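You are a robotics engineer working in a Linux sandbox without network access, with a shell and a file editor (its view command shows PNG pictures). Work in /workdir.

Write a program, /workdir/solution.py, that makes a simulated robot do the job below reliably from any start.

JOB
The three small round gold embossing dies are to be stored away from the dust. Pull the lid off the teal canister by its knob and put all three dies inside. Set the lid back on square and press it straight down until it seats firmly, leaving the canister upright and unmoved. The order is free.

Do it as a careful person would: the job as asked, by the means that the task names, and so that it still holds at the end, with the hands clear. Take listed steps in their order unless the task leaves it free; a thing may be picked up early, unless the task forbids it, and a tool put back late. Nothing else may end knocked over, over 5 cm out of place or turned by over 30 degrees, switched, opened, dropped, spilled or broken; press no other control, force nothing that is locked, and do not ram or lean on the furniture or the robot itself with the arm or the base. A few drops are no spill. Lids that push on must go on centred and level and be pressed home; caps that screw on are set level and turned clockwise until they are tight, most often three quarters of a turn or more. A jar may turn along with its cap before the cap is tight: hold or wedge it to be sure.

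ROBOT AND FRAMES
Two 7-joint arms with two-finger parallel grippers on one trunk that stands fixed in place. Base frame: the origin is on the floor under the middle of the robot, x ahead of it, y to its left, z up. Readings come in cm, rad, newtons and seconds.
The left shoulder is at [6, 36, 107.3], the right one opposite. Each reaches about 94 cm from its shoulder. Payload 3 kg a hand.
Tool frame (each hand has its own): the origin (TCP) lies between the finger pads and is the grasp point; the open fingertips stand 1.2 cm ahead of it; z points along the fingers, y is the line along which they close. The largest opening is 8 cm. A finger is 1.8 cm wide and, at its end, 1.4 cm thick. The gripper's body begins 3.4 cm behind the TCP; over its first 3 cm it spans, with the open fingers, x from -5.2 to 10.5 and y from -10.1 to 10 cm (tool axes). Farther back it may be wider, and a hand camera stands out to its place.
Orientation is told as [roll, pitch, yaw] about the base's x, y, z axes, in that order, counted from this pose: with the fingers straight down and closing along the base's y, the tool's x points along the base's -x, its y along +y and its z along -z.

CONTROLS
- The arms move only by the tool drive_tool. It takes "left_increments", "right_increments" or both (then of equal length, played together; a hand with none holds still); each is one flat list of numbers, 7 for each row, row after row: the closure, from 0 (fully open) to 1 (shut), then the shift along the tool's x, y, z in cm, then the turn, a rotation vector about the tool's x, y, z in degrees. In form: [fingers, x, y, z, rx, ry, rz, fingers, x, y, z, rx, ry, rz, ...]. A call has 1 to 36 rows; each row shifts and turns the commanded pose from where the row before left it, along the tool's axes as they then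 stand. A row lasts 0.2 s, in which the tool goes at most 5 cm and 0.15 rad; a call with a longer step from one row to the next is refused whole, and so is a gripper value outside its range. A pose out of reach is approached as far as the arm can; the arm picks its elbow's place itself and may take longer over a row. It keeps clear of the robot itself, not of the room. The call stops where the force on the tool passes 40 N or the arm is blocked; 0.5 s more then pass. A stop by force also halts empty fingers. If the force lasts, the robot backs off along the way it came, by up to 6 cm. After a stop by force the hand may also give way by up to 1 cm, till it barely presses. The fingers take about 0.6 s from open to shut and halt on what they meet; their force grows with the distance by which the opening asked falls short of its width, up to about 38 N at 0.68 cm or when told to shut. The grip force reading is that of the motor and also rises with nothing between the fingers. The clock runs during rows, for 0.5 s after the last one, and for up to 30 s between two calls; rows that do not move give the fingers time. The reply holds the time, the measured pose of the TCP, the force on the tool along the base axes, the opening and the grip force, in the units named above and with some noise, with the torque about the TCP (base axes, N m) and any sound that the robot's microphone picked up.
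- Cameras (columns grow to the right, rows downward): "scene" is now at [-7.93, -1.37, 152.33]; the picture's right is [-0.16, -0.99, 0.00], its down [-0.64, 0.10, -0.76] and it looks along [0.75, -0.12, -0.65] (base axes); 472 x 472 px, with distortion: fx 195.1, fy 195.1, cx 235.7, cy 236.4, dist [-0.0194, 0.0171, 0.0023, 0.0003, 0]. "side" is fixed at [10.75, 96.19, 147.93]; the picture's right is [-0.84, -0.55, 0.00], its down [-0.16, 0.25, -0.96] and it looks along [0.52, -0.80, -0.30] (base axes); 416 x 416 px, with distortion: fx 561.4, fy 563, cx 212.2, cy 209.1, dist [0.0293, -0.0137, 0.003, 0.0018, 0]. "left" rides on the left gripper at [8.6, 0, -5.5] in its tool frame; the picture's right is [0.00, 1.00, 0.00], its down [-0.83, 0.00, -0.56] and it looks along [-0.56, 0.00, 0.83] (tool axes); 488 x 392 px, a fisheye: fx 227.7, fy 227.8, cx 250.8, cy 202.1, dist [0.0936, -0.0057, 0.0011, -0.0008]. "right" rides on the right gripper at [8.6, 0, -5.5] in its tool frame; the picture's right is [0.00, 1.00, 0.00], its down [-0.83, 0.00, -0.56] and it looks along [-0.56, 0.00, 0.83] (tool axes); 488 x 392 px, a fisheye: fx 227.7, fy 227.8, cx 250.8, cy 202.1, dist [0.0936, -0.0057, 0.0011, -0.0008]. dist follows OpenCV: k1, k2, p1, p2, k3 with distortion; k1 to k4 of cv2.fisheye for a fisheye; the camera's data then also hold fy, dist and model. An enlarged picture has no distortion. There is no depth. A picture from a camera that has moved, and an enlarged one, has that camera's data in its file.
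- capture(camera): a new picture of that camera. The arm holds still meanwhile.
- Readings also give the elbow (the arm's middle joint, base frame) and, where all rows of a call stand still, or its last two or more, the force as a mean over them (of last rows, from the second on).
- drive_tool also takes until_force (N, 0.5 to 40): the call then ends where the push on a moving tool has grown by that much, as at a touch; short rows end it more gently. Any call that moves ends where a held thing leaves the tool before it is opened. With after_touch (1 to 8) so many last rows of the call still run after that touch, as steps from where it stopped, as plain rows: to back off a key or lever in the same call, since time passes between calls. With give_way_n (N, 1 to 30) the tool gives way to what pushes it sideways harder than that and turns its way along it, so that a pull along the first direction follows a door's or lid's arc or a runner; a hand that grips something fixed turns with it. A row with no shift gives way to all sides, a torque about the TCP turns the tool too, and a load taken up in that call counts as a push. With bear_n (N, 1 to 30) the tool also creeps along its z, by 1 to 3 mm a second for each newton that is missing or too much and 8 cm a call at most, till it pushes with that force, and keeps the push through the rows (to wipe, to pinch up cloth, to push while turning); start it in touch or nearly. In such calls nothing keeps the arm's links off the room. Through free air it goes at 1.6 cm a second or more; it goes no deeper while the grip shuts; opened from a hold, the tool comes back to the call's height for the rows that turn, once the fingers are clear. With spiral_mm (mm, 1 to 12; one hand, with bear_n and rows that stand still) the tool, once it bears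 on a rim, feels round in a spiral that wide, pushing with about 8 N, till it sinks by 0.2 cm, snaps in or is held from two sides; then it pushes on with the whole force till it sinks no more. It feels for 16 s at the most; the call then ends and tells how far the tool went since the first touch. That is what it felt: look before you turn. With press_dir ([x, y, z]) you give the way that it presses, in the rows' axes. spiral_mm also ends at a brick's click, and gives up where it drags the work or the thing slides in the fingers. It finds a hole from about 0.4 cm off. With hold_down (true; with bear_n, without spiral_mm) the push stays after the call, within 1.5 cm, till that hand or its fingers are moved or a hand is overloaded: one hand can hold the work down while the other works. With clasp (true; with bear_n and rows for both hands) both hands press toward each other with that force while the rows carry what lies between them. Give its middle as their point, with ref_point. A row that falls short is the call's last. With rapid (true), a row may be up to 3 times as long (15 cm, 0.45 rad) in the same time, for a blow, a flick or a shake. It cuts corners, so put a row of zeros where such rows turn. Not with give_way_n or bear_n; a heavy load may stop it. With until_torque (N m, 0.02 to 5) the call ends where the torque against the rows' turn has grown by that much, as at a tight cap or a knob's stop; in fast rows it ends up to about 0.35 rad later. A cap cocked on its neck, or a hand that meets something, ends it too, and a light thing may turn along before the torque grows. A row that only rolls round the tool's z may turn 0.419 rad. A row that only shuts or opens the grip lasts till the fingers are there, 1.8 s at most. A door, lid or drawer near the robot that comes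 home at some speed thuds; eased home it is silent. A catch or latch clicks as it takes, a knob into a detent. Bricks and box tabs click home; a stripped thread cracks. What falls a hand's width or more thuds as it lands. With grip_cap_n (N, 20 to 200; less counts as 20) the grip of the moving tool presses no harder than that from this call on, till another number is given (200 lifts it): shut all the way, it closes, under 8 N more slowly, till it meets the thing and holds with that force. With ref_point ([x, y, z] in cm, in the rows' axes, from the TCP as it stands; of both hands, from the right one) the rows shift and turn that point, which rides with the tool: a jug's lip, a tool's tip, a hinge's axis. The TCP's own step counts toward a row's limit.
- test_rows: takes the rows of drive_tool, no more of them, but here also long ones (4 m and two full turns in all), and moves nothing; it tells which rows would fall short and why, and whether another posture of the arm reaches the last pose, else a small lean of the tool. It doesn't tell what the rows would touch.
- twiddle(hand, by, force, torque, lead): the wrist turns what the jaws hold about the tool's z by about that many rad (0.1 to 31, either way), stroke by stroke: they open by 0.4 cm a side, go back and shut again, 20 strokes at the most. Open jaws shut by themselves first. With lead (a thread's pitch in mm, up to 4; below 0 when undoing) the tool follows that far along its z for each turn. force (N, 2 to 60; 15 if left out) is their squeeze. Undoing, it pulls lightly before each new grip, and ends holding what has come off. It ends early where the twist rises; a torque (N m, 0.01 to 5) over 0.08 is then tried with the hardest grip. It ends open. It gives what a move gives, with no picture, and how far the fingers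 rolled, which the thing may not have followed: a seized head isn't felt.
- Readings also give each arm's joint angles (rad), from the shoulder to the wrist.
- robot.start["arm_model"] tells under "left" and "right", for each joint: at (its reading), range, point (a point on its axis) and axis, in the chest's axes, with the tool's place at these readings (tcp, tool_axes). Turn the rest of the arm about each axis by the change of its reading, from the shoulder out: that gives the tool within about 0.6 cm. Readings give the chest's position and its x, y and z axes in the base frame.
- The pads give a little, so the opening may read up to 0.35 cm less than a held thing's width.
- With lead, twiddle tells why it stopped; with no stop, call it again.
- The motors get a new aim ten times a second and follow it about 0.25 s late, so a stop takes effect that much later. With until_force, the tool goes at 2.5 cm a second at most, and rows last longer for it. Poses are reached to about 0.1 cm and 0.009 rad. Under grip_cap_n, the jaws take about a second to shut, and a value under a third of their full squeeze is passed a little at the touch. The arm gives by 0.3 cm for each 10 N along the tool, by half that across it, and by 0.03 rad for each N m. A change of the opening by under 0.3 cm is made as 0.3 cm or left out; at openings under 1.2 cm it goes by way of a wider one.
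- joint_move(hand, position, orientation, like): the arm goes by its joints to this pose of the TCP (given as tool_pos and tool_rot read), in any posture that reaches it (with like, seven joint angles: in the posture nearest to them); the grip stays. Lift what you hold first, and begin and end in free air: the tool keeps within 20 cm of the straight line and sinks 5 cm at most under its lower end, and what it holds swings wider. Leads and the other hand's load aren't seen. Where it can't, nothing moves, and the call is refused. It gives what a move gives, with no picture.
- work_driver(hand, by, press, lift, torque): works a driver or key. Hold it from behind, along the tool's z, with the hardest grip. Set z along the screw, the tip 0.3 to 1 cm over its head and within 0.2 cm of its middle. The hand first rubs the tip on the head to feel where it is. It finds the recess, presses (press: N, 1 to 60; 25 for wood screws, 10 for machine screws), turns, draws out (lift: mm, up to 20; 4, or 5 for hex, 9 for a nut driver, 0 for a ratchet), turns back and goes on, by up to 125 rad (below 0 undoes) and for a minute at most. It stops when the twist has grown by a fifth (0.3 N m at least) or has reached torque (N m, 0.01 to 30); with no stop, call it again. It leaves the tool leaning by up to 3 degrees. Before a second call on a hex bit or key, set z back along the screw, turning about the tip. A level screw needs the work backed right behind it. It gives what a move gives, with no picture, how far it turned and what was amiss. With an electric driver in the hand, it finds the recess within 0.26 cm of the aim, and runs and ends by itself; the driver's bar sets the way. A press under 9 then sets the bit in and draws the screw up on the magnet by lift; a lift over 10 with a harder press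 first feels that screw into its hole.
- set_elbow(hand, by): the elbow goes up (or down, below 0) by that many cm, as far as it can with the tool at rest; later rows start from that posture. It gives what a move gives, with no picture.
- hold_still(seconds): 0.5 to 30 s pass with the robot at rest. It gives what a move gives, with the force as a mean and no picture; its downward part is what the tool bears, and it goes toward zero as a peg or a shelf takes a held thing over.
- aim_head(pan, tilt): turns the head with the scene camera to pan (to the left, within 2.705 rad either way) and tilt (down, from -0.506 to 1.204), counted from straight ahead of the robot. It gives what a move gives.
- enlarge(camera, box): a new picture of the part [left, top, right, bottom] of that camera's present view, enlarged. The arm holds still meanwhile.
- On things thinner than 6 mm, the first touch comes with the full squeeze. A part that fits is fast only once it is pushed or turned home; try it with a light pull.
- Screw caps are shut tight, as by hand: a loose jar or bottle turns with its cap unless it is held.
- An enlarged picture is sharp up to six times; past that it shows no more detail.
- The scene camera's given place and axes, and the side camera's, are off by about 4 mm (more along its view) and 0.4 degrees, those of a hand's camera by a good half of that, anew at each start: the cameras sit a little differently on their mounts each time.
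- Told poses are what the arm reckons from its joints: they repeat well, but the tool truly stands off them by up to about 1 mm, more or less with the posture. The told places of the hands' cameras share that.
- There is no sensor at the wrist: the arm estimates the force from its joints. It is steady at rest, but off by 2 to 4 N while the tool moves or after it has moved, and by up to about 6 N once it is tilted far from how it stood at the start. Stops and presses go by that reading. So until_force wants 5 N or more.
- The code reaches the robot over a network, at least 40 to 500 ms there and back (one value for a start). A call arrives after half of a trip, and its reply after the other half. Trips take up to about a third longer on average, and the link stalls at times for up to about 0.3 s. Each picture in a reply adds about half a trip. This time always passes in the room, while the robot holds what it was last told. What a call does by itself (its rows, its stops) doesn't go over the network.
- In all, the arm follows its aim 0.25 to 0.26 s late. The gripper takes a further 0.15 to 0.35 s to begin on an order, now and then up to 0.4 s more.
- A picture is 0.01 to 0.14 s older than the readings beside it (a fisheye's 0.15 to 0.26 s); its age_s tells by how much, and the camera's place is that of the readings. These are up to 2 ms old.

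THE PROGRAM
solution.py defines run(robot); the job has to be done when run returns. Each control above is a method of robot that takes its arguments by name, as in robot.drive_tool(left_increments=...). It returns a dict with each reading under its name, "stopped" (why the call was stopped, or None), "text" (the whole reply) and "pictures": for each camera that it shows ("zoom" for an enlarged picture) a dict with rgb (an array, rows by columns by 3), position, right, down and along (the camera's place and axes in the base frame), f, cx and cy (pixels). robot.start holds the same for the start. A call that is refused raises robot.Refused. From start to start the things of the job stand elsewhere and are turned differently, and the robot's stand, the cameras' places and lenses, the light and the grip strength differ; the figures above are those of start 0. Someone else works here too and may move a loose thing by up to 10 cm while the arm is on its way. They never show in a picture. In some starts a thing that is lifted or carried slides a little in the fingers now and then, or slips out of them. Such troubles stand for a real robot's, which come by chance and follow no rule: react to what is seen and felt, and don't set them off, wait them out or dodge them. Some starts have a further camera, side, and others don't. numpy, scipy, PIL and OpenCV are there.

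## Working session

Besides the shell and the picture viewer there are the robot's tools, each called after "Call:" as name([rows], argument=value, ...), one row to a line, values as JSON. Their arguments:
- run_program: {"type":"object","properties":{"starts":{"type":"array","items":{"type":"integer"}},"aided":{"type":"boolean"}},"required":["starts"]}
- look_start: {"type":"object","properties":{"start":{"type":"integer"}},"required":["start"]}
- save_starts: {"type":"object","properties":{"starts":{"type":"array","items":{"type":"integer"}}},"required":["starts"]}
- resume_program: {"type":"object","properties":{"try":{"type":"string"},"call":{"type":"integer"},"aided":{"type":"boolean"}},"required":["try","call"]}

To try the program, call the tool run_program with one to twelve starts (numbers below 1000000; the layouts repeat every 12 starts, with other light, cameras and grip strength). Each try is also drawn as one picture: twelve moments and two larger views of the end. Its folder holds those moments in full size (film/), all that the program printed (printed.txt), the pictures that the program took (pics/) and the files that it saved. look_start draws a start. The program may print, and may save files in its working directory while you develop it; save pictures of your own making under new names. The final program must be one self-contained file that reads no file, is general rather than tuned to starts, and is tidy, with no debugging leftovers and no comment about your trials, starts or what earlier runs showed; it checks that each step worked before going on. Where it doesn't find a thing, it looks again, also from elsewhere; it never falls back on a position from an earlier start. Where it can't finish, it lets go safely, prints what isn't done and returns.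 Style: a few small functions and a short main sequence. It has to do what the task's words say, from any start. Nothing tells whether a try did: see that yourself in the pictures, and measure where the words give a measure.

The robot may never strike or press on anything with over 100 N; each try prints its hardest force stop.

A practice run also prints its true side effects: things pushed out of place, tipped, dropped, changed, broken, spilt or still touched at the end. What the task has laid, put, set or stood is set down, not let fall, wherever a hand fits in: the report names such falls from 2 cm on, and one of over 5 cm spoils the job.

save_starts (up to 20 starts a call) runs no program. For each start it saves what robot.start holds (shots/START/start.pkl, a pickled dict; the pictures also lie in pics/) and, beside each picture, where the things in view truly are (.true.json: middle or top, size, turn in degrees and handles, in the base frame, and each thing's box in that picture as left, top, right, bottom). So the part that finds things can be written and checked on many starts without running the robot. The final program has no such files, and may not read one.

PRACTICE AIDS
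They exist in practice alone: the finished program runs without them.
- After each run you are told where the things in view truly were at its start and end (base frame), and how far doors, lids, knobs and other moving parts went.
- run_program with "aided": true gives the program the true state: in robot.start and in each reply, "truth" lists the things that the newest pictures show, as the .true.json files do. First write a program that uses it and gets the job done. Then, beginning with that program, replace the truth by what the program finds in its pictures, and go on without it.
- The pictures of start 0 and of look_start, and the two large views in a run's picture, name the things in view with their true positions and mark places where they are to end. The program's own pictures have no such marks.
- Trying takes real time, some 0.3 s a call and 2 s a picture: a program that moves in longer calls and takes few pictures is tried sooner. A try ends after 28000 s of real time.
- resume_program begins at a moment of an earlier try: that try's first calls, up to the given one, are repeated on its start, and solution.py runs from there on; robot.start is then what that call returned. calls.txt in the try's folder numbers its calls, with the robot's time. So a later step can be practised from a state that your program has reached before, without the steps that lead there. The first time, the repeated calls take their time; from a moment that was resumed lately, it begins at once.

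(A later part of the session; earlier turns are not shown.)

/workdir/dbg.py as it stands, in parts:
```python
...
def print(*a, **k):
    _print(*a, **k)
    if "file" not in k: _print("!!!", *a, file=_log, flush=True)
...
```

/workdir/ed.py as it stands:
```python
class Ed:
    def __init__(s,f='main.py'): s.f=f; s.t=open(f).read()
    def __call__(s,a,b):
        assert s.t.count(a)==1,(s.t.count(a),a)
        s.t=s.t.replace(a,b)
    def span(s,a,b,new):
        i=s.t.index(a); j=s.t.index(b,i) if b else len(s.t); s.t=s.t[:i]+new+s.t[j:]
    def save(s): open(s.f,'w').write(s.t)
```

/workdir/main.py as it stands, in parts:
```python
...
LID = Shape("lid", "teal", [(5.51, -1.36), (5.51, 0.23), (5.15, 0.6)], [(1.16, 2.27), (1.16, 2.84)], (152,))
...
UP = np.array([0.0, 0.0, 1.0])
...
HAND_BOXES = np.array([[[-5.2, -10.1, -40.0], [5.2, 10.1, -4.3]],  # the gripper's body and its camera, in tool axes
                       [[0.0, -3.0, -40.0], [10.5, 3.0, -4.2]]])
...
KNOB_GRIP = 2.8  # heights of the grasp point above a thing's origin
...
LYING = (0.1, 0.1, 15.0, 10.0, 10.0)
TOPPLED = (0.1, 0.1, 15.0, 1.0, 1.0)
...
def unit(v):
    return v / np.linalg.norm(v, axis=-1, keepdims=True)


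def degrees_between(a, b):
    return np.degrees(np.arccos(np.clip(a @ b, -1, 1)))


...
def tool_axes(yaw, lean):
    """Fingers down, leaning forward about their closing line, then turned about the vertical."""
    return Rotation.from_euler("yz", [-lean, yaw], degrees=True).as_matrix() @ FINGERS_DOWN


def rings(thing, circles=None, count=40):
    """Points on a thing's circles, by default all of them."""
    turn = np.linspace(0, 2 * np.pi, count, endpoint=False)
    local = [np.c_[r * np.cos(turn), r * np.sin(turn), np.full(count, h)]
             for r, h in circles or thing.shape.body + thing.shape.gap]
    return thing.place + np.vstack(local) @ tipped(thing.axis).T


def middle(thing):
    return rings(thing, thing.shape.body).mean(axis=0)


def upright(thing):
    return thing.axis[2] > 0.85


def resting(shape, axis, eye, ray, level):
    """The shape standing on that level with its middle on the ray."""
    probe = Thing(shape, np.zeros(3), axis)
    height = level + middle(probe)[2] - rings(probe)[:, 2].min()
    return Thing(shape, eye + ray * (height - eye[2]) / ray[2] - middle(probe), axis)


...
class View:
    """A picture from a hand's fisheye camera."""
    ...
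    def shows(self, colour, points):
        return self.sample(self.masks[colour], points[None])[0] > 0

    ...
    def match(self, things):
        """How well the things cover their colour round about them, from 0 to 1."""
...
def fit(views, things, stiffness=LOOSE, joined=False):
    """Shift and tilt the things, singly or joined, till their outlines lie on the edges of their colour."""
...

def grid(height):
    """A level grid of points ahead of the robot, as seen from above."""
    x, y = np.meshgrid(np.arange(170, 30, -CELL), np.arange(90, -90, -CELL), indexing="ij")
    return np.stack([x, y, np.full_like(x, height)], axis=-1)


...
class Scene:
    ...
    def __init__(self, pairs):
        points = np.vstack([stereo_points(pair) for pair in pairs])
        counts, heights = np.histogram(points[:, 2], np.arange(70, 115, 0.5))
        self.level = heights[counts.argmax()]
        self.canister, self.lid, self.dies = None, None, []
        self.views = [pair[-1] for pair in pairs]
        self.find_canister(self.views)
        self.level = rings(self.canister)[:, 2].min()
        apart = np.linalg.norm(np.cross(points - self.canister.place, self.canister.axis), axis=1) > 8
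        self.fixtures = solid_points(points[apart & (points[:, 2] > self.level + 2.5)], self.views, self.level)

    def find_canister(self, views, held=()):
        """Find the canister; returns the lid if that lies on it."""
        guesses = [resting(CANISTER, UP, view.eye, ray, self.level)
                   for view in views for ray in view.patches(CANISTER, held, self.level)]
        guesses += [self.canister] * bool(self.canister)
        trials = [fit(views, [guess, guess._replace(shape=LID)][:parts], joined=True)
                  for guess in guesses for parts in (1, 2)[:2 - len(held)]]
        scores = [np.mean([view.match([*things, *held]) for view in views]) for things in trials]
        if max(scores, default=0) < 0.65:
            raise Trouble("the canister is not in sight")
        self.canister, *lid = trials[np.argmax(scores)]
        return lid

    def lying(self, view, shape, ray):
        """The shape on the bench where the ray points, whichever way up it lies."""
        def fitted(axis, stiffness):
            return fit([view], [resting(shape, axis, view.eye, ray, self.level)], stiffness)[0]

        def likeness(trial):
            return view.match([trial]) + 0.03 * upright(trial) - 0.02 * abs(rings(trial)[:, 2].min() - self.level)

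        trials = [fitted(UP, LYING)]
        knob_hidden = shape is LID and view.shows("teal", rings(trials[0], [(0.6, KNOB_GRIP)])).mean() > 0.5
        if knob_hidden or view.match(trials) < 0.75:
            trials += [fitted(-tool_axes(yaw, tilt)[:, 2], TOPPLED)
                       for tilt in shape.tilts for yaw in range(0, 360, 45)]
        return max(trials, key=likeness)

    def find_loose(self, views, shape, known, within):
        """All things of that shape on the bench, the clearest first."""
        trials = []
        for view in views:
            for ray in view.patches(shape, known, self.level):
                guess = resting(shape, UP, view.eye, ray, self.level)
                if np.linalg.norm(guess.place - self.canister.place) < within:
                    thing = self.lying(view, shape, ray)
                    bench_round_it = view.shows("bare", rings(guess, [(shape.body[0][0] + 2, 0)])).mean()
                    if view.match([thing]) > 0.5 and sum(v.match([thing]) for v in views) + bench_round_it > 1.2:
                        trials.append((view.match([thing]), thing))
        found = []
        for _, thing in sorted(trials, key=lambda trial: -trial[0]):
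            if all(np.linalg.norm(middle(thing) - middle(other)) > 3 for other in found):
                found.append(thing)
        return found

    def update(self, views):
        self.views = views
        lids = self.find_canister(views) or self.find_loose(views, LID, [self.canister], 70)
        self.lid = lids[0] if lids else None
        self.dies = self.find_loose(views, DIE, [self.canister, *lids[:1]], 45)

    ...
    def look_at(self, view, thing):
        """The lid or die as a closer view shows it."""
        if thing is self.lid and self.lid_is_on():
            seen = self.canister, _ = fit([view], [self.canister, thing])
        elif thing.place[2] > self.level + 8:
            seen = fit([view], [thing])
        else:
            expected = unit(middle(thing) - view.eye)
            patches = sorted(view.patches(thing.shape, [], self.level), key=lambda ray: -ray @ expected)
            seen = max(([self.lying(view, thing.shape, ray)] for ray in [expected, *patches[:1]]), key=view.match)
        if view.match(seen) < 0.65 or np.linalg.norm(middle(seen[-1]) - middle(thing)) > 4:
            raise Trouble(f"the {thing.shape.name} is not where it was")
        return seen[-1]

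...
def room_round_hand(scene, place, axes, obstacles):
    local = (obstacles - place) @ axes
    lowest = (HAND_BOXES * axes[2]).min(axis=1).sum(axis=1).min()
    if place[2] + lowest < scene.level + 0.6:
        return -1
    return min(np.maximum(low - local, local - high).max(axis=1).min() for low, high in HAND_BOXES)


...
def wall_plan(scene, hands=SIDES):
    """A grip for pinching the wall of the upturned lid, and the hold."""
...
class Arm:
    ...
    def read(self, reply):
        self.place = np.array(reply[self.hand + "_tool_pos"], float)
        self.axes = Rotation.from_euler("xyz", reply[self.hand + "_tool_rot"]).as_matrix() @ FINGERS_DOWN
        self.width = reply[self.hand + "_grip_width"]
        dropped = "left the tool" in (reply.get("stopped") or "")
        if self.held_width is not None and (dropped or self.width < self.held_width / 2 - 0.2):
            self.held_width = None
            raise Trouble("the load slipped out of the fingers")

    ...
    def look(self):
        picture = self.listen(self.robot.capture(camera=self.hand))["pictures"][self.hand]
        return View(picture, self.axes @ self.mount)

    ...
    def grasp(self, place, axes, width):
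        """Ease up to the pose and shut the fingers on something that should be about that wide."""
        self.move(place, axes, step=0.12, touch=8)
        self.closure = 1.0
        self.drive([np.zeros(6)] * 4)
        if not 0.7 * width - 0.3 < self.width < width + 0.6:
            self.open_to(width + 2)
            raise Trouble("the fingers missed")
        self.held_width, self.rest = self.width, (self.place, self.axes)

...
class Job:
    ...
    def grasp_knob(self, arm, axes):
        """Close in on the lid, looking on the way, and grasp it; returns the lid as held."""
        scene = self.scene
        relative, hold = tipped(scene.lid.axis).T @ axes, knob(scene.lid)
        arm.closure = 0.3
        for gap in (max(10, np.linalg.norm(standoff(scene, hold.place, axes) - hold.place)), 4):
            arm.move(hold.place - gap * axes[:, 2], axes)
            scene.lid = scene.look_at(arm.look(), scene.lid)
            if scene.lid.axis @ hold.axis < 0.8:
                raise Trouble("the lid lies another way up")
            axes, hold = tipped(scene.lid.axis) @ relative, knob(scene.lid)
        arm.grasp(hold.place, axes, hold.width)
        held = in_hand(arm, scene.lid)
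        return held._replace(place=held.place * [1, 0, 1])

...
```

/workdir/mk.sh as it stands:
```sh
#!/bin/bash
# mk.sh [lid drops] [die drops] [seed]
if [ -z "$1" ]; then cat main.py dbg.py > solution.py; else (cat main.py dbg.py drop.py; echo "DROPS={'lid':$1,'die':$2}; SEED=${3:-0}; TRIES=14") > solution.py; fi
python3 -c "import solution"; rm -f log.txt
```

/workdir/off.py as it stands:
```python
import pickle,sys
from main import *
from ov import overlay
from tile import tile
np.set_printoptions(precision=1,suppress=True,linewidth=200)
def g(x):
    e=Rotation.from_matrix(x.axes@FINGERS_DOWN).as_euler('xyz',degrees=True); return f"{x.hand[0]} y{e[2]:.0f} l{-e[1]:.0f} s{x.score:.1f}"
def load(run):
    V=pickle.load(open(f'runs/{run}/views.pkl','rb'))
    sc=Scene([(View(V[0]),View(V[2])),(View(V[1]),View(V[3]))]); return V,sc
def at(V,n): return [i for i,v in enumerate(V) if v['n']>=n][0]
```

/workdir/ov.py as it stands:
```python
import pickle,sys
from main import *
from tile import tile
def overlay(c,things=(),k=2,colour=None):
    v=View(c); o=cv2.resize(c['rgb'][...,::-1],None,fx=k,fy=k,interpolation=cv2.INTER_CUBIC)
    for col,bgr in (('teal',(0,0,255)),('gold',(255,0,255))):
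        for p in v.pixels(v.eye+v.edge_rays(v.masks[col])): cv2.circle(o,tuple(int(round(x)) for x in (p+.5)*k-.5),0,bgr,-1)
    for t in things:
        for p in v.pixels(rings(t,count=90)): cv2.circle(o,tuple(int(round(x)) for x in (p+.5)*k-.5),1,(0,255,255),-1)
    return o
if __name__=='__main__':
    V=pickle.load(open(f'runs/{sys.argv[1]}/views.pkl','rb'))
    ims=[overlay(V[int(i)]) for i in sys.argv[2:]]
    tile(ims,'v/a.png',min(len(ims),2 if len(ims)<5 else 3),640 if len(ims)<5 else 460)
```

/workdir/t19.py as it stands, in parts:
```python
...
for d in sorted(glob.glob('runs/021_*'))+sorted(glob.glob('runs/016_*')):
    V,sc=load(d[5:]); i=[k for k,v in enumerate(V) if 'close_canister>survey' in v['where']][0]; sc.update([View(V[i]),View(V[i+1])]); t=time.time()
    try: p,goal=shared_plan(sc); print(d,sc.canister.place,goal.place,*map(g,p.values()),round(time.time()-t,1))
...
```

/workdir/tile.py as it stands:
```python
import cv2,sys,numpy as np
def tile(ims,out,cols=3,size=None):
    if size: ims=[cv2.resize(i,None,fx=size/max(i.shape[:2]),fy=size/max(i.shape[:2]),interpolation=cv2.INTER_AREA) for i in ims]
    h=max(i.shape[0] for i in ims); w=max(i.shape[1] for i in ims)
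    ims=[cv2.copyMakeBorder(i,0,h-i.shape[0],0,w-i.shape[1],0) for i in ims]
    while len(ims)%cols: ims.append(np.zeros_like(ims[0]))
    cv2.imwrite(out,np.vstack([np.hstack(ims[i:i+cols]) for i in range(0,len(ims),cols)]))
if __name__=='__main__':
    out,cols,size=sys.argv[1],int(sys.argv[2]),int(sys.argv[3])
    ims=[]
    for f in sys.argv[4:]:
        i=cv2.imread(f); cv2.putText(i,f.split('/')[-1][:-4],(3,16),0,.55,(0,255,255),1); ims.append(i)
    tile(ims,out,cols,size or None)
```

```bash
cd /workdir && python3 summ.py 023; grep -n "" runs/023_start36/log.txt | sed -n '/turn_lid_over/,$p' | grep -v "scene\|survey" | sed "s/('ter[^)]*), //; s/('die[^)]*), //g; s/close_canister>//; s/^[0-9]*://" | cut -c1-190 | head -62
```

```text
023_start36 147 calls 399.1s: ldie[0.0,0.1,1.5]w1.12 #26:thud 
   store_dies: the die is not where it was :: {die[88,21,91]/0 die[66,-11,91]/0 die[81,-2,92]/7 lid[66,-39,92]/154} rdie[-0.1,-0.0,1.5]w1.13 ldie[-0.1,0.0,1.4]w1.13 rlid[-4.0,-4.2,2.2]w0.0 
   close_canister: the lid is not where it was :: {die[83,-4,93]/16 die[82,1,93]/17 die[80,-3,92]/7 lid[66,-39,92]/154} rlid[-3.8,3.7,1.9]w0.19 llid[-0.0,2.0,-0.2]w1.93 #124:row 15 touch F2 
   close_canister: the lid lay upside down and was turned over :: {die[83,-4,93]/16 die[82,1,93]/17 die[80,-3,92]/7} rlid[-0.1,-0.2,2.0]w1.94 #143:row 24 touch F2 #144:snap
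84 224.3 r turn_lid_over>pinch_lid>hover>move [62.69, -35.18, 111.97] [-0.0, 0.0, 31.0] F [0.9, -1.3, 1.0] w 7.99 q4 1.91 
85  r turn_lid_over>pinch_lid>_lk>look view34 [('lid', [66.3, -39.2, 92.3], 154)] []
      seen lid [ 65.9  -39.51  93.09] [ 0.37 -0.4  -0.84]
86 229.2 r turn_lid_over>pinch_lid>hover>move [62.19, -43.36, 111.92] [0.0, 0.0, -37.0] F [0.7, 1.3, 0.5] w 3.19 q4 1.91 
87 231.3 r turn_lid_over>pinch_lid>move [62.25, -43.39, 97.59] [0.0, 0.0, -37.0] F [0.2, -1.0, 2.6] w 3.19 q4 2.11 
88 237.7 r turn_lid_over>pinch_lid>grasp>move [62.25, -43.39, 94.46] [-0.0, 0.0, -37.0] F [-1.2, -1.3, 1.2] w 3.19 q4 2.13 
89 240.0 r turn_lid_over>pinch_lid>grasp [62.25, -43.39, 94.47] [-0.0, 0.0, -37.0] F [-1.3, -1.2, 1.3] w 0.0 q4 2.13 
90 242.2 r turn_lid_over>pinch_lid>rise>hover>move [62.26, -43.33, 111.92] [-0.0, 0.0, -37.0] F [0.3, 0.0, 1.3] w 0.0 q4 1.91 
91 244.7 r turn_lid_over>go_home>move [51.94, -33.91, 125.99] [-0.0, -8.0, -0.0] F [-0.4, 0.3, -0.6] w 0.0 q4 2.04 
92 248.9 r turn_lid_over>move [70.31, -0.96, 115.02] [69.0, -36.0, 42.0] F [1.6, -0.8, 0.5] w 0.0 q4 0.98 
93 252.9 l turn_lid_over>grasp_knob>move [66.57, 12.83, 119.04] [-90.0, -0.0, 0.0] F [0.4, 0.2, 1.5] w 5.6 q4 1.85 
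94  l turn_lid_over>grasp_knob>_lk>look view35 [('lid', [66.3, -39.2, 92.3], 154)] []
      fit lid [ 66.44   0.   118.94] [ 0.  57.3] m=0.00
!!! close_canister: the lid is not where it was
95 257.8 l withdraw>go_home>move [51.96, 33.92, 126.11] [0.0, -8.0, -0.0] F [1.1, -0.9, -0.3] w 8.0 q4 2.03 
96 262.6 r withdraw>put_down>hover>move [62.21, -43.38, 111.84] [-0.0, 0.0, -38.0] F [-0.2, -0.1, 1.3] w 0.0 q4 1.91 
97 264.6 r withdraw>put_down>move [62.35, -43.35, 95.94] [-0.0, 0.0, -37.0] F [1.0, -0.8, 0.1] w 0.0 q4 2.12 
98 269.9 r withdraw>put_down>move [62.36, -43.41, 93.0] [-0.0, 0.0, -37.0] F [-0.2, -0.8, 2.9] w 0.0 q4 2.13 
99 271.9 r withdraw>put_down>open_to [62.36, -43.4, 93.0] [-0.0, 0.0, -37.0] F [-0.3, -0.8, 2.5] w 2.5 q4 2.13 
100 274.1 r withdraw>rise>hover>move [62.37, -43.37, 112.0] [-0.0, 0.0, -37.0] F [-0.3, 0.0, -0.3] w 2.5 q4 1.9 
101 276.6 r withdraw>go_home>move [51.9, -34.02, 125.97] [-0.0, -8.0, 0.0] F [-0.1, -1.8, 0.2] w 7.96 q4 2.03 
104 283.8 r turn_lid_over>pinch_lid>hover>move [70.72, -42.32, 112.06] [0.0, -0.0, 69.0] F [-0.8, -0.5, 1.4] w 7.96 q4 1.55 
105  r turn_lid_over>pinch_lid>_lk>look view38 [('lid', [66.5, -39.3, 92.3], 154)] []
      seen lid [ 66.04 -39.68  92.98] [ 0.35  0.29 -0.89]
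106 287.9 r turn_lid_over>pinch_lid>hover>move [62.52, -35.61, 112.06] [-0.0, 0.0, 30.0] F [0.3, -1.4, 2.2] w 3.25 q4 1.92 
107 289.9 r turn_lid_over>pinch_lid>move [62.62, -35.61, 97.15] [-0.0, 0.0, 30.0] F [0.0, 0.4, 0.6] w 3.25 q4 2.12 
108 296.3 r turn_lid_over>pinch_lid>grasp>move [62.68, -35.61, 94.05] [-0.0, 0.0, 30.0] F [0.0, -1.8, 2.7] w 3.25 q4 2.14 
109 298.9 r turn_lid_over>pinch_lid>grasp [62.69, -35.6, 94.22] [-1.0, -0.0, 30.0] F [-0.3, -2.0, 5.6] w 0.19 q4 2.14 
110 301.1 r turn_lid_over>pinch_lid>rise>hover>move [62.55, -35.55, 111.95] [-0.0, 0.0, 30.0] F [-1.0, -1.3, 1.0] w 0.19 q4 1.91 
111 303.3 r turn_lid_over>go_home>move [51.97, -34.06, 125.97] [0.0, -8.0, -0.0] F [0.0, -1.4, 0.5] w 0.19 q4 2.03 
112 307.1 r turn_lid_over>move [63.24, -0.98, 123.44] [69.0, -28.0, 31.0] F [0.8, -2.3, 0.7] w 0.18 q4 1.48 
113 311.2 l turn_lid_over>grasp_knob>move [66.48, 12.86, 119.13] [-90.0, -0.0, 0.0] F [-0.2, 0.8, 2.6] w 5.6 q4 1.86 
114  l turn_lid_over>grasp_knob>_lk>look view39 [('lid', [66.0, 1.0, 118.6], 95)] []
      fit lid [ 66.03   0.26 118.69] [-1.5 56.9] m=0.98
      seen lid [ 66.03   0.26 118.69] [-0.03  0.99 -0.11]
115 313.6 l turn_lid_over>grasp_knob>move [65.82, 6.96, 117.91] [-96.0, -1.0, 2.0] F [-0.1, 1.7, 2.0] w 5.6 q4 1.9 
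116  l turn_lid_over>grasp_knob>_lk>look view40 [('lid', [66.0, 0.9, 118.6], 96)] []
      fit lid [ 66.07   0.21 118.7 ] [-2.5 56.9] m=0.98
      seen lid [ 66.07   0.21 118.7 ] [-0.04  0.99 -0.11]
117 322.4 l turn_lid_over>grasp_knob>grasp>move [66.01, 2.87, 118.39] [-96.0, -2.0, 3.0] F [0.9, 0.9, 1.8] w 5.6 q4 1.87 
118 325.0 l turn_lid_over>grasp_knob>grasp [65.99, 2.88, 118.38] [-96.0, -2.0, 3.0] F [0.9, 0.4, 2.2] w 1.93 q4 1.88 
119 327.3 r turn_lid_over>open_to [63.24, -0.98, 123.42] [69.0, -28.0, 31.0] F [1.4, -0.4, 1.2] w 2.98 q4 1.48 
120 329.2 r turn_lid_over>back_off>move [66.51, -9.84, 126.62] [69.0, -28.0, 31.0] F [1.4, 1.0, 0.4] w 2.98 q4 1.31 
121 333.0 r turn_lid_over>go_home>move [52.04, -33.99, 125.9] [0.0, -8.0, -0.0] F [-0.1, -0.8, 2.0] w 2.98 q4 2.03 
122 337.3 l turn_lid_over>withdraw>put_down>hover>move [68.02, 2.08, 112.14] [-0.0, -1.0, -14.0] F [0.6, 0.6, -0.7] w 1.93 q4 1.23 
123 339.5 l turn_lid_over>withdraw>put_down>move [67.99, 1.96, 95.68] [-0.0, -0.0, -14.0] F [1.3, 0.5, 0.0] w 1.93 q4 1.5 
124 343.6 l turn_lid_over>withdraw>put_down>move [68.07, 1.96, 94.02] [-0.0, -1.0, -14.0] F [1.6, 0.5, 0.3] w 1.93 q4 1.51 ["stopped in row 15 (left hand): the force on the tool changed by a
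125 345.6 l turn_lid_over>withdraw>put_down>open_to [68.07, 1.96, 94.02] [-0.0, -0.0, -14.0] F [1.4, 0.6, 0.2] w 4.43 q4 1.51 
126 347.8 l turn_lid_over>withdraw>rise>hover>move [67.9, 2.07, 112.15] [-0.0, -1.0, -14.0] F [1.2, -0.8, 0.1] w 4.43 q4 1.23 
127 351.1 l turn_lid_over>withdraw>go_home>move [51.92, 33.97, 126.08] [0.0, -8.0, 0.0] F [1.3, 0.8, -0.3] w 8.0 q4 2.02 
!!! close_canister: the lid lay upside down and was turned over
130 357.8 r take_lid>grasp_knob>move [60.91, 1.62, 112.09] [-0.0, -22.0, 2.0] F [0.2, -1.5, 0.0] w 5.58 q4 1.82 
131  r take_lid>grasp_knob>_lk>look view43 [('lid', [68.1, 1.9, 92.2], 0)] []
      seen lid [68.    1.83 91.32] [-0.   -0.01  1.  ]
132 361.0 r take_lid>grasp_knob>move [66.51, 1.68, 97.77] [1.0, -22.0, 1.0] F [0.7, -0.6, 2.0] w 5.58 q4 1.8 
133  r take_lid>grasp_knob>_lk>look view44 [('lid', [68.1, 1.9, 92.2], 0)] []
      seen lid [68.05  1.86 91.34] [-0.  0.  1.]
134 369.8 r take_lid>grasp_knob>grasp>move [67.98, 1.74, 94.18] [-0.0, -22.0, 1.0] F [-1.6, -0.9, 2.5] w 5.58 q4 1.75 
135 372.2 r take_lid>grasp_knob>grasp [67.97, 1.74, 94.17] [-0.0, -22.0, 1.0] F [-1.6, -1.1, 2.6] w 1.94 q4 1.75 
136 374.2 r take_lid>move [67.97, 1.77, 95.96] [-0.0, -22.0, 1.0] F [-0.5, -0.6, 0.1] w 1.94 q4 1.74 
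137 375.7 r take_lid>move [67.95, 1.75, 99.24] [-0.0, -22.0, 1.0] F [-1.0, -2.1, -0.5] w 1.94 q4 1.73 
138 377.9 r rise>hover>move [62.67, 1.59, 112.09] [-0.0, -22.0, 1.0] F [-0.3, -1.6, 0.7] w 1.94 q4 1.77 
```

View /workdir/runs/023_start36/film.png

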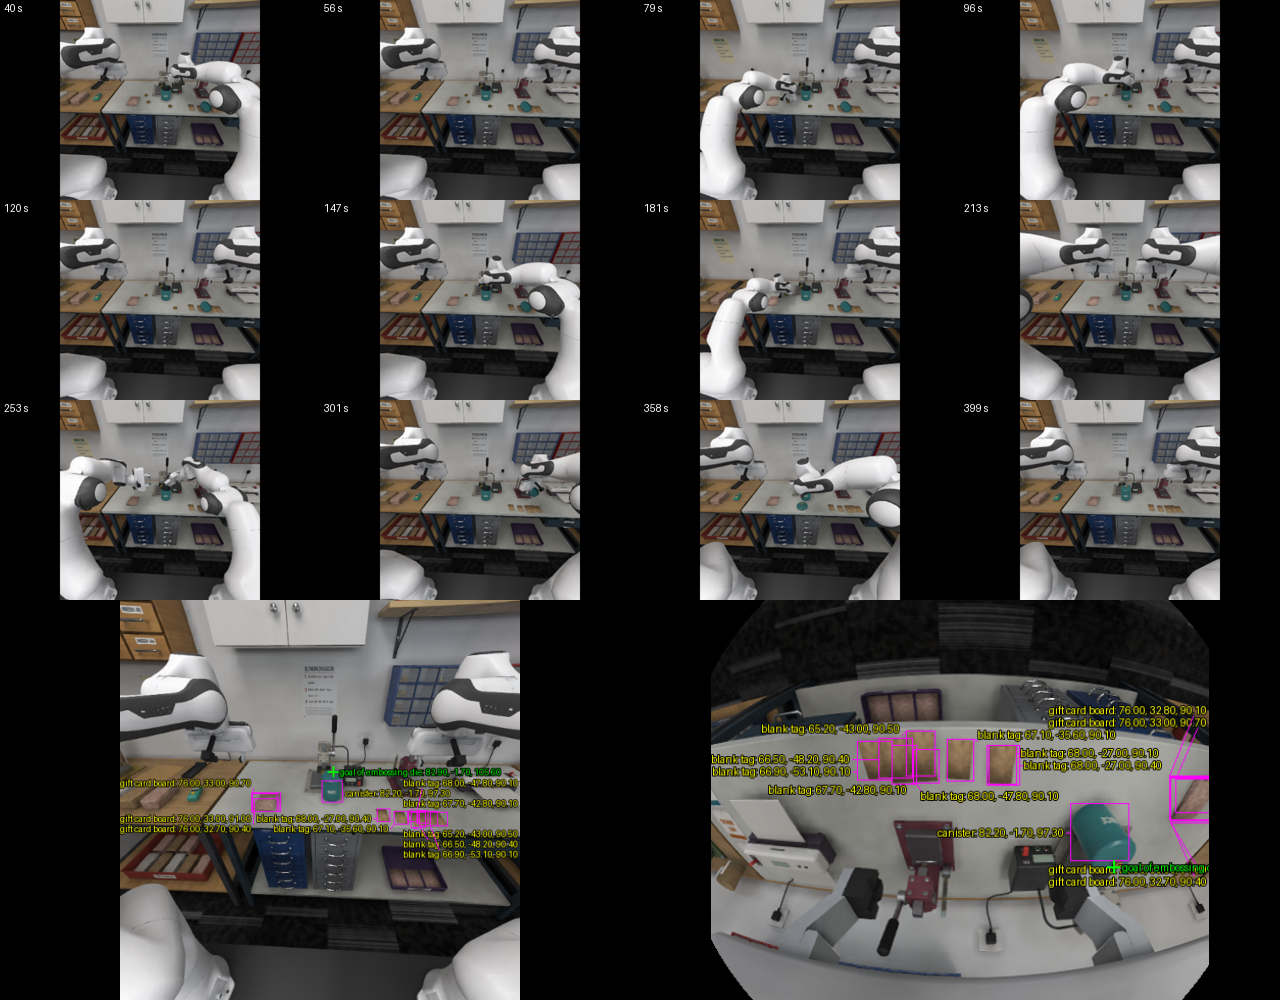

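```bash
cd /workdir && python3 - <<'E'
from ed import Ed
r=Ed()
r.span("    def lying(self, view, shape, ray):","    def find_loose",'''    def lying(self, views, shape, ray):
        """The shape on the bench where the ray from the first view points, whichever way up it lies."""
        def fitted(axis, stiffness):
            return fit(views, [resting(shape, axis, view.eye, ray, self.level)], stiffness)[0]

        def likeness(trial):
            return agreement(views, [trial]) + 0.03 * upright(trial) - 0.02 * abs(lowest(trial) - self.level)

        view = views[0]
        trials = [fitted(UP, LYING)]
        knob_hidden = shape is LID and view.shows("teal", rings(trials[0], [(0.6, KNOB_GRIP)])).mean() > 0.5
        if knob_hidden or view.match(trials) < 0.75:
            trials += [fitted(-tool_axes(yaw, tilt)[:, 2], TOPPLED)
                       for tilt in shape.tilts for yaw in range(0, 360, 45)]
        return max(trials, key=likeness)

''')
r('''def upright(thing):''','''def lowest(thing):
    return rings(thing)[:, 2].min()


def upright(thing):''')
r("rings(probe)[:, 2].min()","lowest(probe)")
r("rings(self.canister)[:, 2].min()","lowest(self.canister)")
r('''    lowest = (HAND_BOXES * axes[2]).min(axis=1).sum(axis=1).min()
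    if place[2] + lowest < scene.level + 0.6:''','''    if place[2] + (HAND_BOXES * axes[2]).min(axis=1).sum(axis=1).min() < scene.level + 0.6:''')
r('''def grid(height):''','''def agreement(views, things):
    return np.mean([view.match(things) for view in views])


def grid(height):''')
r("scores = [np.mean([view.match([*things, *held]) for view in views]) for things in trials]","scores = [agreement(views, [*things, *held]) for things in trials]")
r("thing = self.lying(view, shape, ray)","thing = self.lying([view], shape, ray)")
r("[self.lying(view, thing.shape, ray)]","[self.lying([view], thing.shape, ray)]")
r('''        scene.lid = scene.look_at(arm.look(), scene.lid)
        grip, hold = wall_plan(scene, [grip.hand])''','''        view, earlier = arm.look(), max(scene.views, key=lambda view: view.match([scene.lid]))
        scene.lid = scene.lying([view, earlier], LID, unit(middle(scene.look_at(view, scene.lid)) - view.eye))
        grip, hold = wall_plan(scene, [grip.hand])''')
r("if not 0.7 * width - 0.3 < self.width < width + 0.6:","if not 0.55 * width < self.width < width + 0.6:")
r("self.width < self.held_width / 2 - 0.2","self.width < self.held_width / 3")
r.save()
E
cat > t18.py <<'E'
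from off import *
for run in ('022_start36','023_start36'):
    V,sc=load(run)
    for j,v in enumerate(V):
        if 'pinch_lid' in v['where']:
            sc.update([View(V[j-2]),View(V[j-1])]); T=[t for t in v['truth'] if t['name']=='lid'][0]; ax=unit(np.array(T['handles'][0])-T['centre'])
            view=View(v); one=sc.look_at(view,sc.lid); e=max(sc.views,key=lambda w:w.match([sc.lid])); two=sc.lying([view,e],LID,unit(middle(one)-view.eye))
            print(run,v['n'],[round(degrees_between(t.axis,ax)) for t in (sc.lid,one,two)])
E
python3 t18.py; ./mk.sh 0 4 1
```

```text
022_start36 12 [8, 7, 3]
022_start36 33 [5, 33, 6]
022_start36 48 [6, 3, 3]
023_start36 85 [4, 40, 4]
023_start36 105 [9, 4, 10]
```

Call:
run_program(starts=[54,55,56,57], aided=true)

```text
start 54: the program ran to its end; ended at 372 s after 202 calls; force stops 0; side effects: none; picture: runs/024_start54/film.png
truly, at the start (base frame, cm): canister middle [82.2, -1.8, 97.3], turned -90.0 degrees; embossing die middle [75.2, 22.5, 91.3], turned -170.0 degrees; embossing die middle [64.9, -8.9, 91.3], turned -135.0 degrees; embossing die middle [73.2, 13.2, 91.3], turned -1.0 degrees; gift card board middle [76.0, 33.0, 91.0], turned -95.0 degrees; gift card board middle [76.0, 33.0, 90.7], turned -90.0 degrees; gift card board middle [76.0, 32.7, 90.4], turned -87.0 degrees; gift card board middle [76.0, 32.8, 90.1], turned -86.0 degrees
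truly, at the end (base frame, cm): canister middle [81.7, -2.3, 97.3], turned -88.0 degrees; embossing die middle [72.1, 18.6, 91.3], turned -69.0 degrees; embossing die middle [79.7, -1.0, 91.9], turned -137.0 degrees; embossing die middle [82.5, -4.2, 92.8], turned 8.0 degrees; blank tag middle [68.0, -33.8, 90.4], turned -91.0 degrees; blank tag middle [68.0, -33.8, 90.1], turned -92.0 degrees; blank tag middle [68.0, -40.6, 90.4], turned -89.0 degrees; blank tag middle [68.0, -27.0, 90.4], turned -92.0 degrees; blank tag middle [68.0, -40.6, 90.1], turned -93.0 degrees; blank tag middle [68.0, -27.0, 90.1], turned -87.0 degrees; blank tag middle [68.0, -47.4, 90.4], turned -91.0 degrees; blank tag middle [68.0, -47.4, 90.1], turned -87.0 degrees; gift card board middle [76.0, 33.0, 91.0], turned -95.0 degrees; gift card board middle [76.0, 33.0, 90.7], turned -90.0 degrees; gift card board middle [76.0, 32.7, 90.4], turned -87.0 degrees; gift card board middle [76.0, 32.8, 90.1], turned -86.0 degrees
truly, parts that move: hot embosser lever turns from 0 (shut) to 90 (open) degrees: -0 at the start, -0 to -0 on the way, -0 at the end; hot embosser ram slides from -2 (shut) to 41 (open) mm: -0 at the start, -0 to -0 on the way, -0 at the end; hot embosser switch turns from 0 (shut) to 48 (open) degrees: -0 at the start, -0 to -0 on the way, -0 at the end; top grey drawer cabinet drawer slides from 0 (shut) to 315 (open) mm: 0 at the start, 0 to 0 on the way, 0 at the end; tag punch ram slides from -2 (shut) to 23 (open) mm: -0 at the start, -0 to -0 on the way, -0 at the end; tag punch lever turns from 0 (shut) to 70 (open) degrees: -0 at the start, -0 to -0 on the way, -0 at the end; top blue drawer cabinet drawer slides from 0 (shut) to 315 (open) mm: 0 at the start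, 0 to 0 on the way, 0 at the end; second blue drawer cabinet drawer slides from 0 (shut) to 315 (open) mm: 0 at the start, 0 to 0 on the way, 0 at the end
store_dies: DROPPED die f=0.33 at [ 76.  11. 112.]
store_dies: DROPPED die f=0.14 at [ 70.  -7. 112.]
store_dies: DROPPED die f=0.77 at [ 78.  -3. 112.]
store_dies: the die has moved
store_dies: the die has moved
store_dies: the die has moved
store_dies: the die has moved
store_dies: the die has moved
store_dies: the die has moved
store_dies: the die has moved
store_dies: the die has moved
store_dies: the die has moved
store_dies: the die has moved
store_dies: the die has moved
Not done: only 1 of 3 dies are known to be in the canister.

start 55: the program ran to its end; ended at 461 s after 204 calls; force stops 0; side effects: die on the floor; picture: runs/024_start55/film.png
truly, at the start (base frame, cm): canister middle [72.2, 3.2, 97.3], turned -90.0 degrees; embossing die middle [67.8, 16.0, 91.3], turned -12.0 degrees; embossing die middle [61.5, -16.2, 91.3], turned -111.0 degrees; embossing die middle [57.9, 5.7, 91.3], turned 70.0 degrees; gift card board middle [66.0, 38.0, 91.0], turned -95.0 degrees; gift card board middle [66.0, 38.0, 90.7], turned -90.0 degrees; gift card board middle [66.0, 37.7, 90.4], turned -87.0 degrees; gift card board middle [66.0, 37.8, 90.1], turned -86.0 degrees; lid middle [71.3, 3.2, 104.8], turned -90.0 degrees; hot embosser lever middle [88.4, 2.8, 119.3], turned to -0.0 degrees (shut 0.0, open 90.0)
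truly, at the end (base frame, cm): canister middle [71.6, 3.9, 97.2], turned -96.0 degrees; embossing die middle [69.2, 4.0, 91.9], turned 87.0 degrees; embossing die middle [73.2, 2.6, 92.4], turned -141.0 degrees; embossing die middle [113.2, 90.2, 1.3], turned -105.0 degrees; blank tag middle [58.0, -35.6, 90.4], turned -89.0 degrees; blank tag middle [58.0, -35.6, 90.1], turned -93.0 degrees; blank tag middle [58.0, -28.8, 90.4], turned -91.0 degrees; blank tag middle [58.0, -28.8, 90.1], turned -92.0 degrees; blank tag middle [58.0, -42.4, 90.4], turned -91.0 degrees; tag punch lever middle [84.8, -45.2, 112.2], turned to -0.0 degrees (shut 0.0, open 70.0); blank tag middle [58.0, -42.4, 90.1], turned -87.0 degrees; gift card board middle [66.0, 38.0, 91.0], turned -95.0 degrees; blank tag middle [58.0, -22.0, 90.4], turned -92.0 degrees; gift card board middle [66.0, 38.0, 90.7], turned -90.0 degrees; blank tag middle [58.0, -22.0, 90.1], turned -87.0 degrees; gift card board middle [66.0, 37.7, 90.4], turned -87.0 degrees
truly, parts that move: hot embosser lever turns from 0 (shut) to 90 (open) degrees: -0 at the start, -0 to -0 on the way, -0 at the end; tag punch lever turns from 0 (shut) to 70 (open) degrees: -0 at the start, -0 to -0 on the way, -0 at the end; tag punch ram slides from -2 (shut) to 23 (open) mm: -0 at the start, -0 to -0 on the way, -0 at the end; hot embosser ram slides from -2 (shut) to 41 (open) mm: -0 at the start, -0 to -0 on the way, -0 at the end; hot embosser switch turns from 0 (shut) to 48 (open) degrees: -0 at the start, -0 to -0 on the way, -0 at the end; top grey drawer cabinet drawer slides from 0 (shut) to 315 (open) mm: 0 at the start, 0 to 0 on the way, 0 at the end; second grey drawer cabinet drawer slides from 0 (shut) to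 315 (open) mm: 0 at the start, 0 to 0 on the way, 0 at the end; top blue drawer cabinet drawer slides from 0 (shut) to 315 (open) mm: 0 at the start, 0 to 0 on the way, 0 at the end
open_canister: the load slipped out of the fingers
store_dies: DROPPED die f=0.68 at [ 70.   3. 112.]
store_dies: DROPPED die f=0.65 at [ 70.   3. 112.]
store_dies: the load slipped out of the fingers
store_dies: the load slipped out of the fingers
store_dies: DROPPED die f=0.45 at [ 69.   9. 112.]
store_dies: the load slipped out of the fingers
store_dies: DROPPED die f=0.87 at [ 70.   3. 112.]
store_dies: the load slipped out of the fingers
close_canister: the lid did not seat
Not done: only 1 of 3 dies are known to be in the canister.

start 56: the program ran to its end; ended at 261 s after 132 calls; force stops 0; side effects: die on the floor; picture: runs/024_start56/film.png
truly, at the start (base frame, cm): canister middle [77.2, -16.8, 97.3], turned -90.0 degrees; embossing die middle [69.4, -3.8, 91.3], turned -173.0 degrees; embossing die middle [57.6, -23.7, 91.3], turned 94.0 degrees; embossing die middle [61.9, -11.3, 91.3], turned -63.0 degrees; lid middle [76.3, -16.8, 104.8], turned -90.0 degrees; blank tag middle [63.0, -42.0, 90.4], turned -92.0 degrees; blank tag middle [63.0, -42.0, 90.1], turned -87.0 degrees; blank tag middle [63.0, -48.8, 90.4], turned -91.0 degrees; blank tag middle [63.0, -48.8, 90.1], turned -92.0 degrees
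truly, at the end (base frame, cm): canister middle [77.2, -17.1, 97.3], turned -90.0 degrees; embossing die middle [75.4, -17.9, 92.0], turned 116.0 degrees; embossing die middle [4.1, -35.6, 1.3], turned 166.0 degrees; embossing die middle [76.8, -15.3, 92.1], turned -48.0 degrees; lid middle [76.3, -17.1, 104.8], turned -88.0 degrees; blank tag middle [63.0, -42.0, 90.4], turned -92.0 degrees; blank tag middle [63.0, -42.0, 90.1], turned -87.0 degrees; blank tag middle [63.0, -48.8, 90.4], turned -91.0 degrees; blank tag middle [63.0, -48.8, 90.1], turned -92.0 degrees; gift card board middle [71.0, 18.0, 91.0], turned -95.0 degrees; gift card board middle [71.0, 18.0, 90.7], turned -90.0 degrees; blank tag middle [63.0, -55.6, 90.4], turned -89.0 degrees; blank tag middle [63.0, -55.6, 90.1], turned -93.0 degrees; gift card board middle [71.0, 17.7, 90.4], turned -87.0 degrees; gift card board middle [71.0, 17.8, 90.1], turned -86.0 degrees
truly, parts that move: moisture meter on button slides from 0 (shut) to 4 (open) mm: -0 at the start, -0 to -0 on the way, -0 at the end; hot embosser lever turns from 0 (shut) to 90 (open) degrees: -0 at the start, -0 to -0 on the way, -0 at the end; hot embosser ram slides from -2 (shut) to 41 (open) mm: -0 at the start, -0 to -0 on the way, -0 at the end; hot embosser switch turns from 0 (shut) to 48 (open) degrees: -0 at the start, -0 to -0 on the way, -0 at the end; top grey drawer cabinet drawer slides from 0 (shut) to 315 (open) mm: 0 at the start, 0 to 0 on the way, 0 at the end; tag punch ram slides from -2 (shut) to 23 (open) mm: -0 at the start, -0 to -0 on the way, -0 at the end; tag punch lever turns from 0 (shut) to 70 (open) degrees: -0 at the start, -0 to -0 on the way, -0 at the end; second grey drawer cabinet drawer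 slides from 0 (shut) to 315 (open) mm: 0 at the start, 0 to 0 on the way, 0 at the end
store_dies: DROPPED die f=0.77 at [ 75. -17. 112.]
store_dies: DROPPED die f=0.60 at [ 75. -17. 112.]
close_canister: the load slipped out of the fingers
Not done: only 2 of 3 dies are known to be in the canister.

start 57: the program ran to its end; ended at 352 s after 191 calls; force stops 0; side effects: none; picture: runs/024_start57/film.png
truly, at the start (base frame, cm): canister middle [82.2, -1.8, 97.3], turned -90.0 degrees; embossing die middle [77.4, 21.5, 91.3], turned -105.0 degrees; embossing die middle [70.9, -8.9, 91.3], turned -99.0 degrees; embossing die middle [65.7, 12.9, 91.3], turned -110.0 degrees; blank tag middle [68.0, -27.0, 90.4], turned -92.0 degrees; blank tag middle [68.0, -27.0, 90.1], turned -87.0 degrees; blank tag middle [68.0, -33.8, 90.4], turned -91.0 degrees; blank tag middle [68.0, -33.8, 90.1], turned -92.0 degrees; blank tag middle [68.0, -40.6, 90.4], turned -89.0 degrees; blank tag middle [68.0, -40.6, 90.1], turned -93.0 degrees; lid middle [81.3, -1.8, 104.8], turned -90.0 degrees
truly, at the end (base frame, cm): canister middle [81.7, -1.2, 97.3], turned -88.0 degrees; embossing die middle [80.0, -3.0, 92.0], turned -72.0 degrees; embossing die middle [83.9, -0.8, 92.5], turned 28.0 degrees; embossing die middle [79.8, 0.5, 92.0], turned 164.0 degrees; blank tag middle [68.0, -33.8, 90.4], turned -91.0 degrees; blank tag middle [68.0, -33.8, 90.1], turned -92.0 degrees; blank tag middle [68.0, -40.6, 90.4], turned -89.0 degrees; blank tag middle [68.0, -27.0, 90.4], turned -92.0 degrees; blank tag middle [68.0, -40.6, 90.1], turned -93.0 degrees; blank tag middle [68.0, -27.0, 90.1], turned -87.0 degrees; blank tag middle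 [68.0, -47.4, 90.4], turned -91.0 degrees; blank tag middle [68.0, -47.4, 90.1], turned -87.0 degrees; gift card board middle [76.0, 33.0, 91.0], turned -95.0 degrees; gift card board middle [76.0, 32.9, 90.7], turned -90.0 degrees; gift card board middle [76.0, 32.7, 90.4], turned -87.0 degrees; gift card board middle [76.0, 32.8, 90.1], turned -86.0 degrees
truly, parts that move: hot embosser lever turns from 0 (shut) to 90 (open) degrees: -0 at the start, -0 to -0 on the way, -0 at the end; hot embosser ram slides from -2 (shut) to 41 (open) mm: -0 at the start, -0 to -0 on the way, -0 at the end; hot embosser switch turns from 0 (shut) to 48 (open) degrees: -0 at the start, -0 to -0 on the way, -0 at the end; top grey drawer cabinet drawer slides from 0 (shut) to 315 (open) mm: 0 at the start, 0 to 0 on the way, 0 at the end; tag punch ram slides from -2 (shut) to 23 (open) mm: -0 at the start, -0 to -0 on the way, -0 at the end; tag punch lever turns from 0 (shut) to 70 (open) degrees: -0 at the start, -0 to -0 on the way, -0 at the end; top blue drawer cabinet drawer slides from 0 (shut) to 315 (open) mm: 0 at the start, 0 to 0 on the way, 0 at the end; second blue drawer cabinet drawer slides from 0 (shut) to 315 (open) mm: 0 at the start, 0 to 0 on the way, 0 at the end
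store_dies: the die is not where it was
store_dies: DROPPED die f=0.31 at [ 77.  11. 112.]
store_dies: DROPPED die f=0.85 at [ 77.   0. 112.]
store_dies: DROPPED die f=0.22 at [ 76.   7. 112.]
store_dies: the load slipped out of the fingers
store_dies: DROPPED die f=0.78 at [ 77.  -3. 112.]
store_dies: the die has moved
store_dies: the load slipped out of the fingers
```

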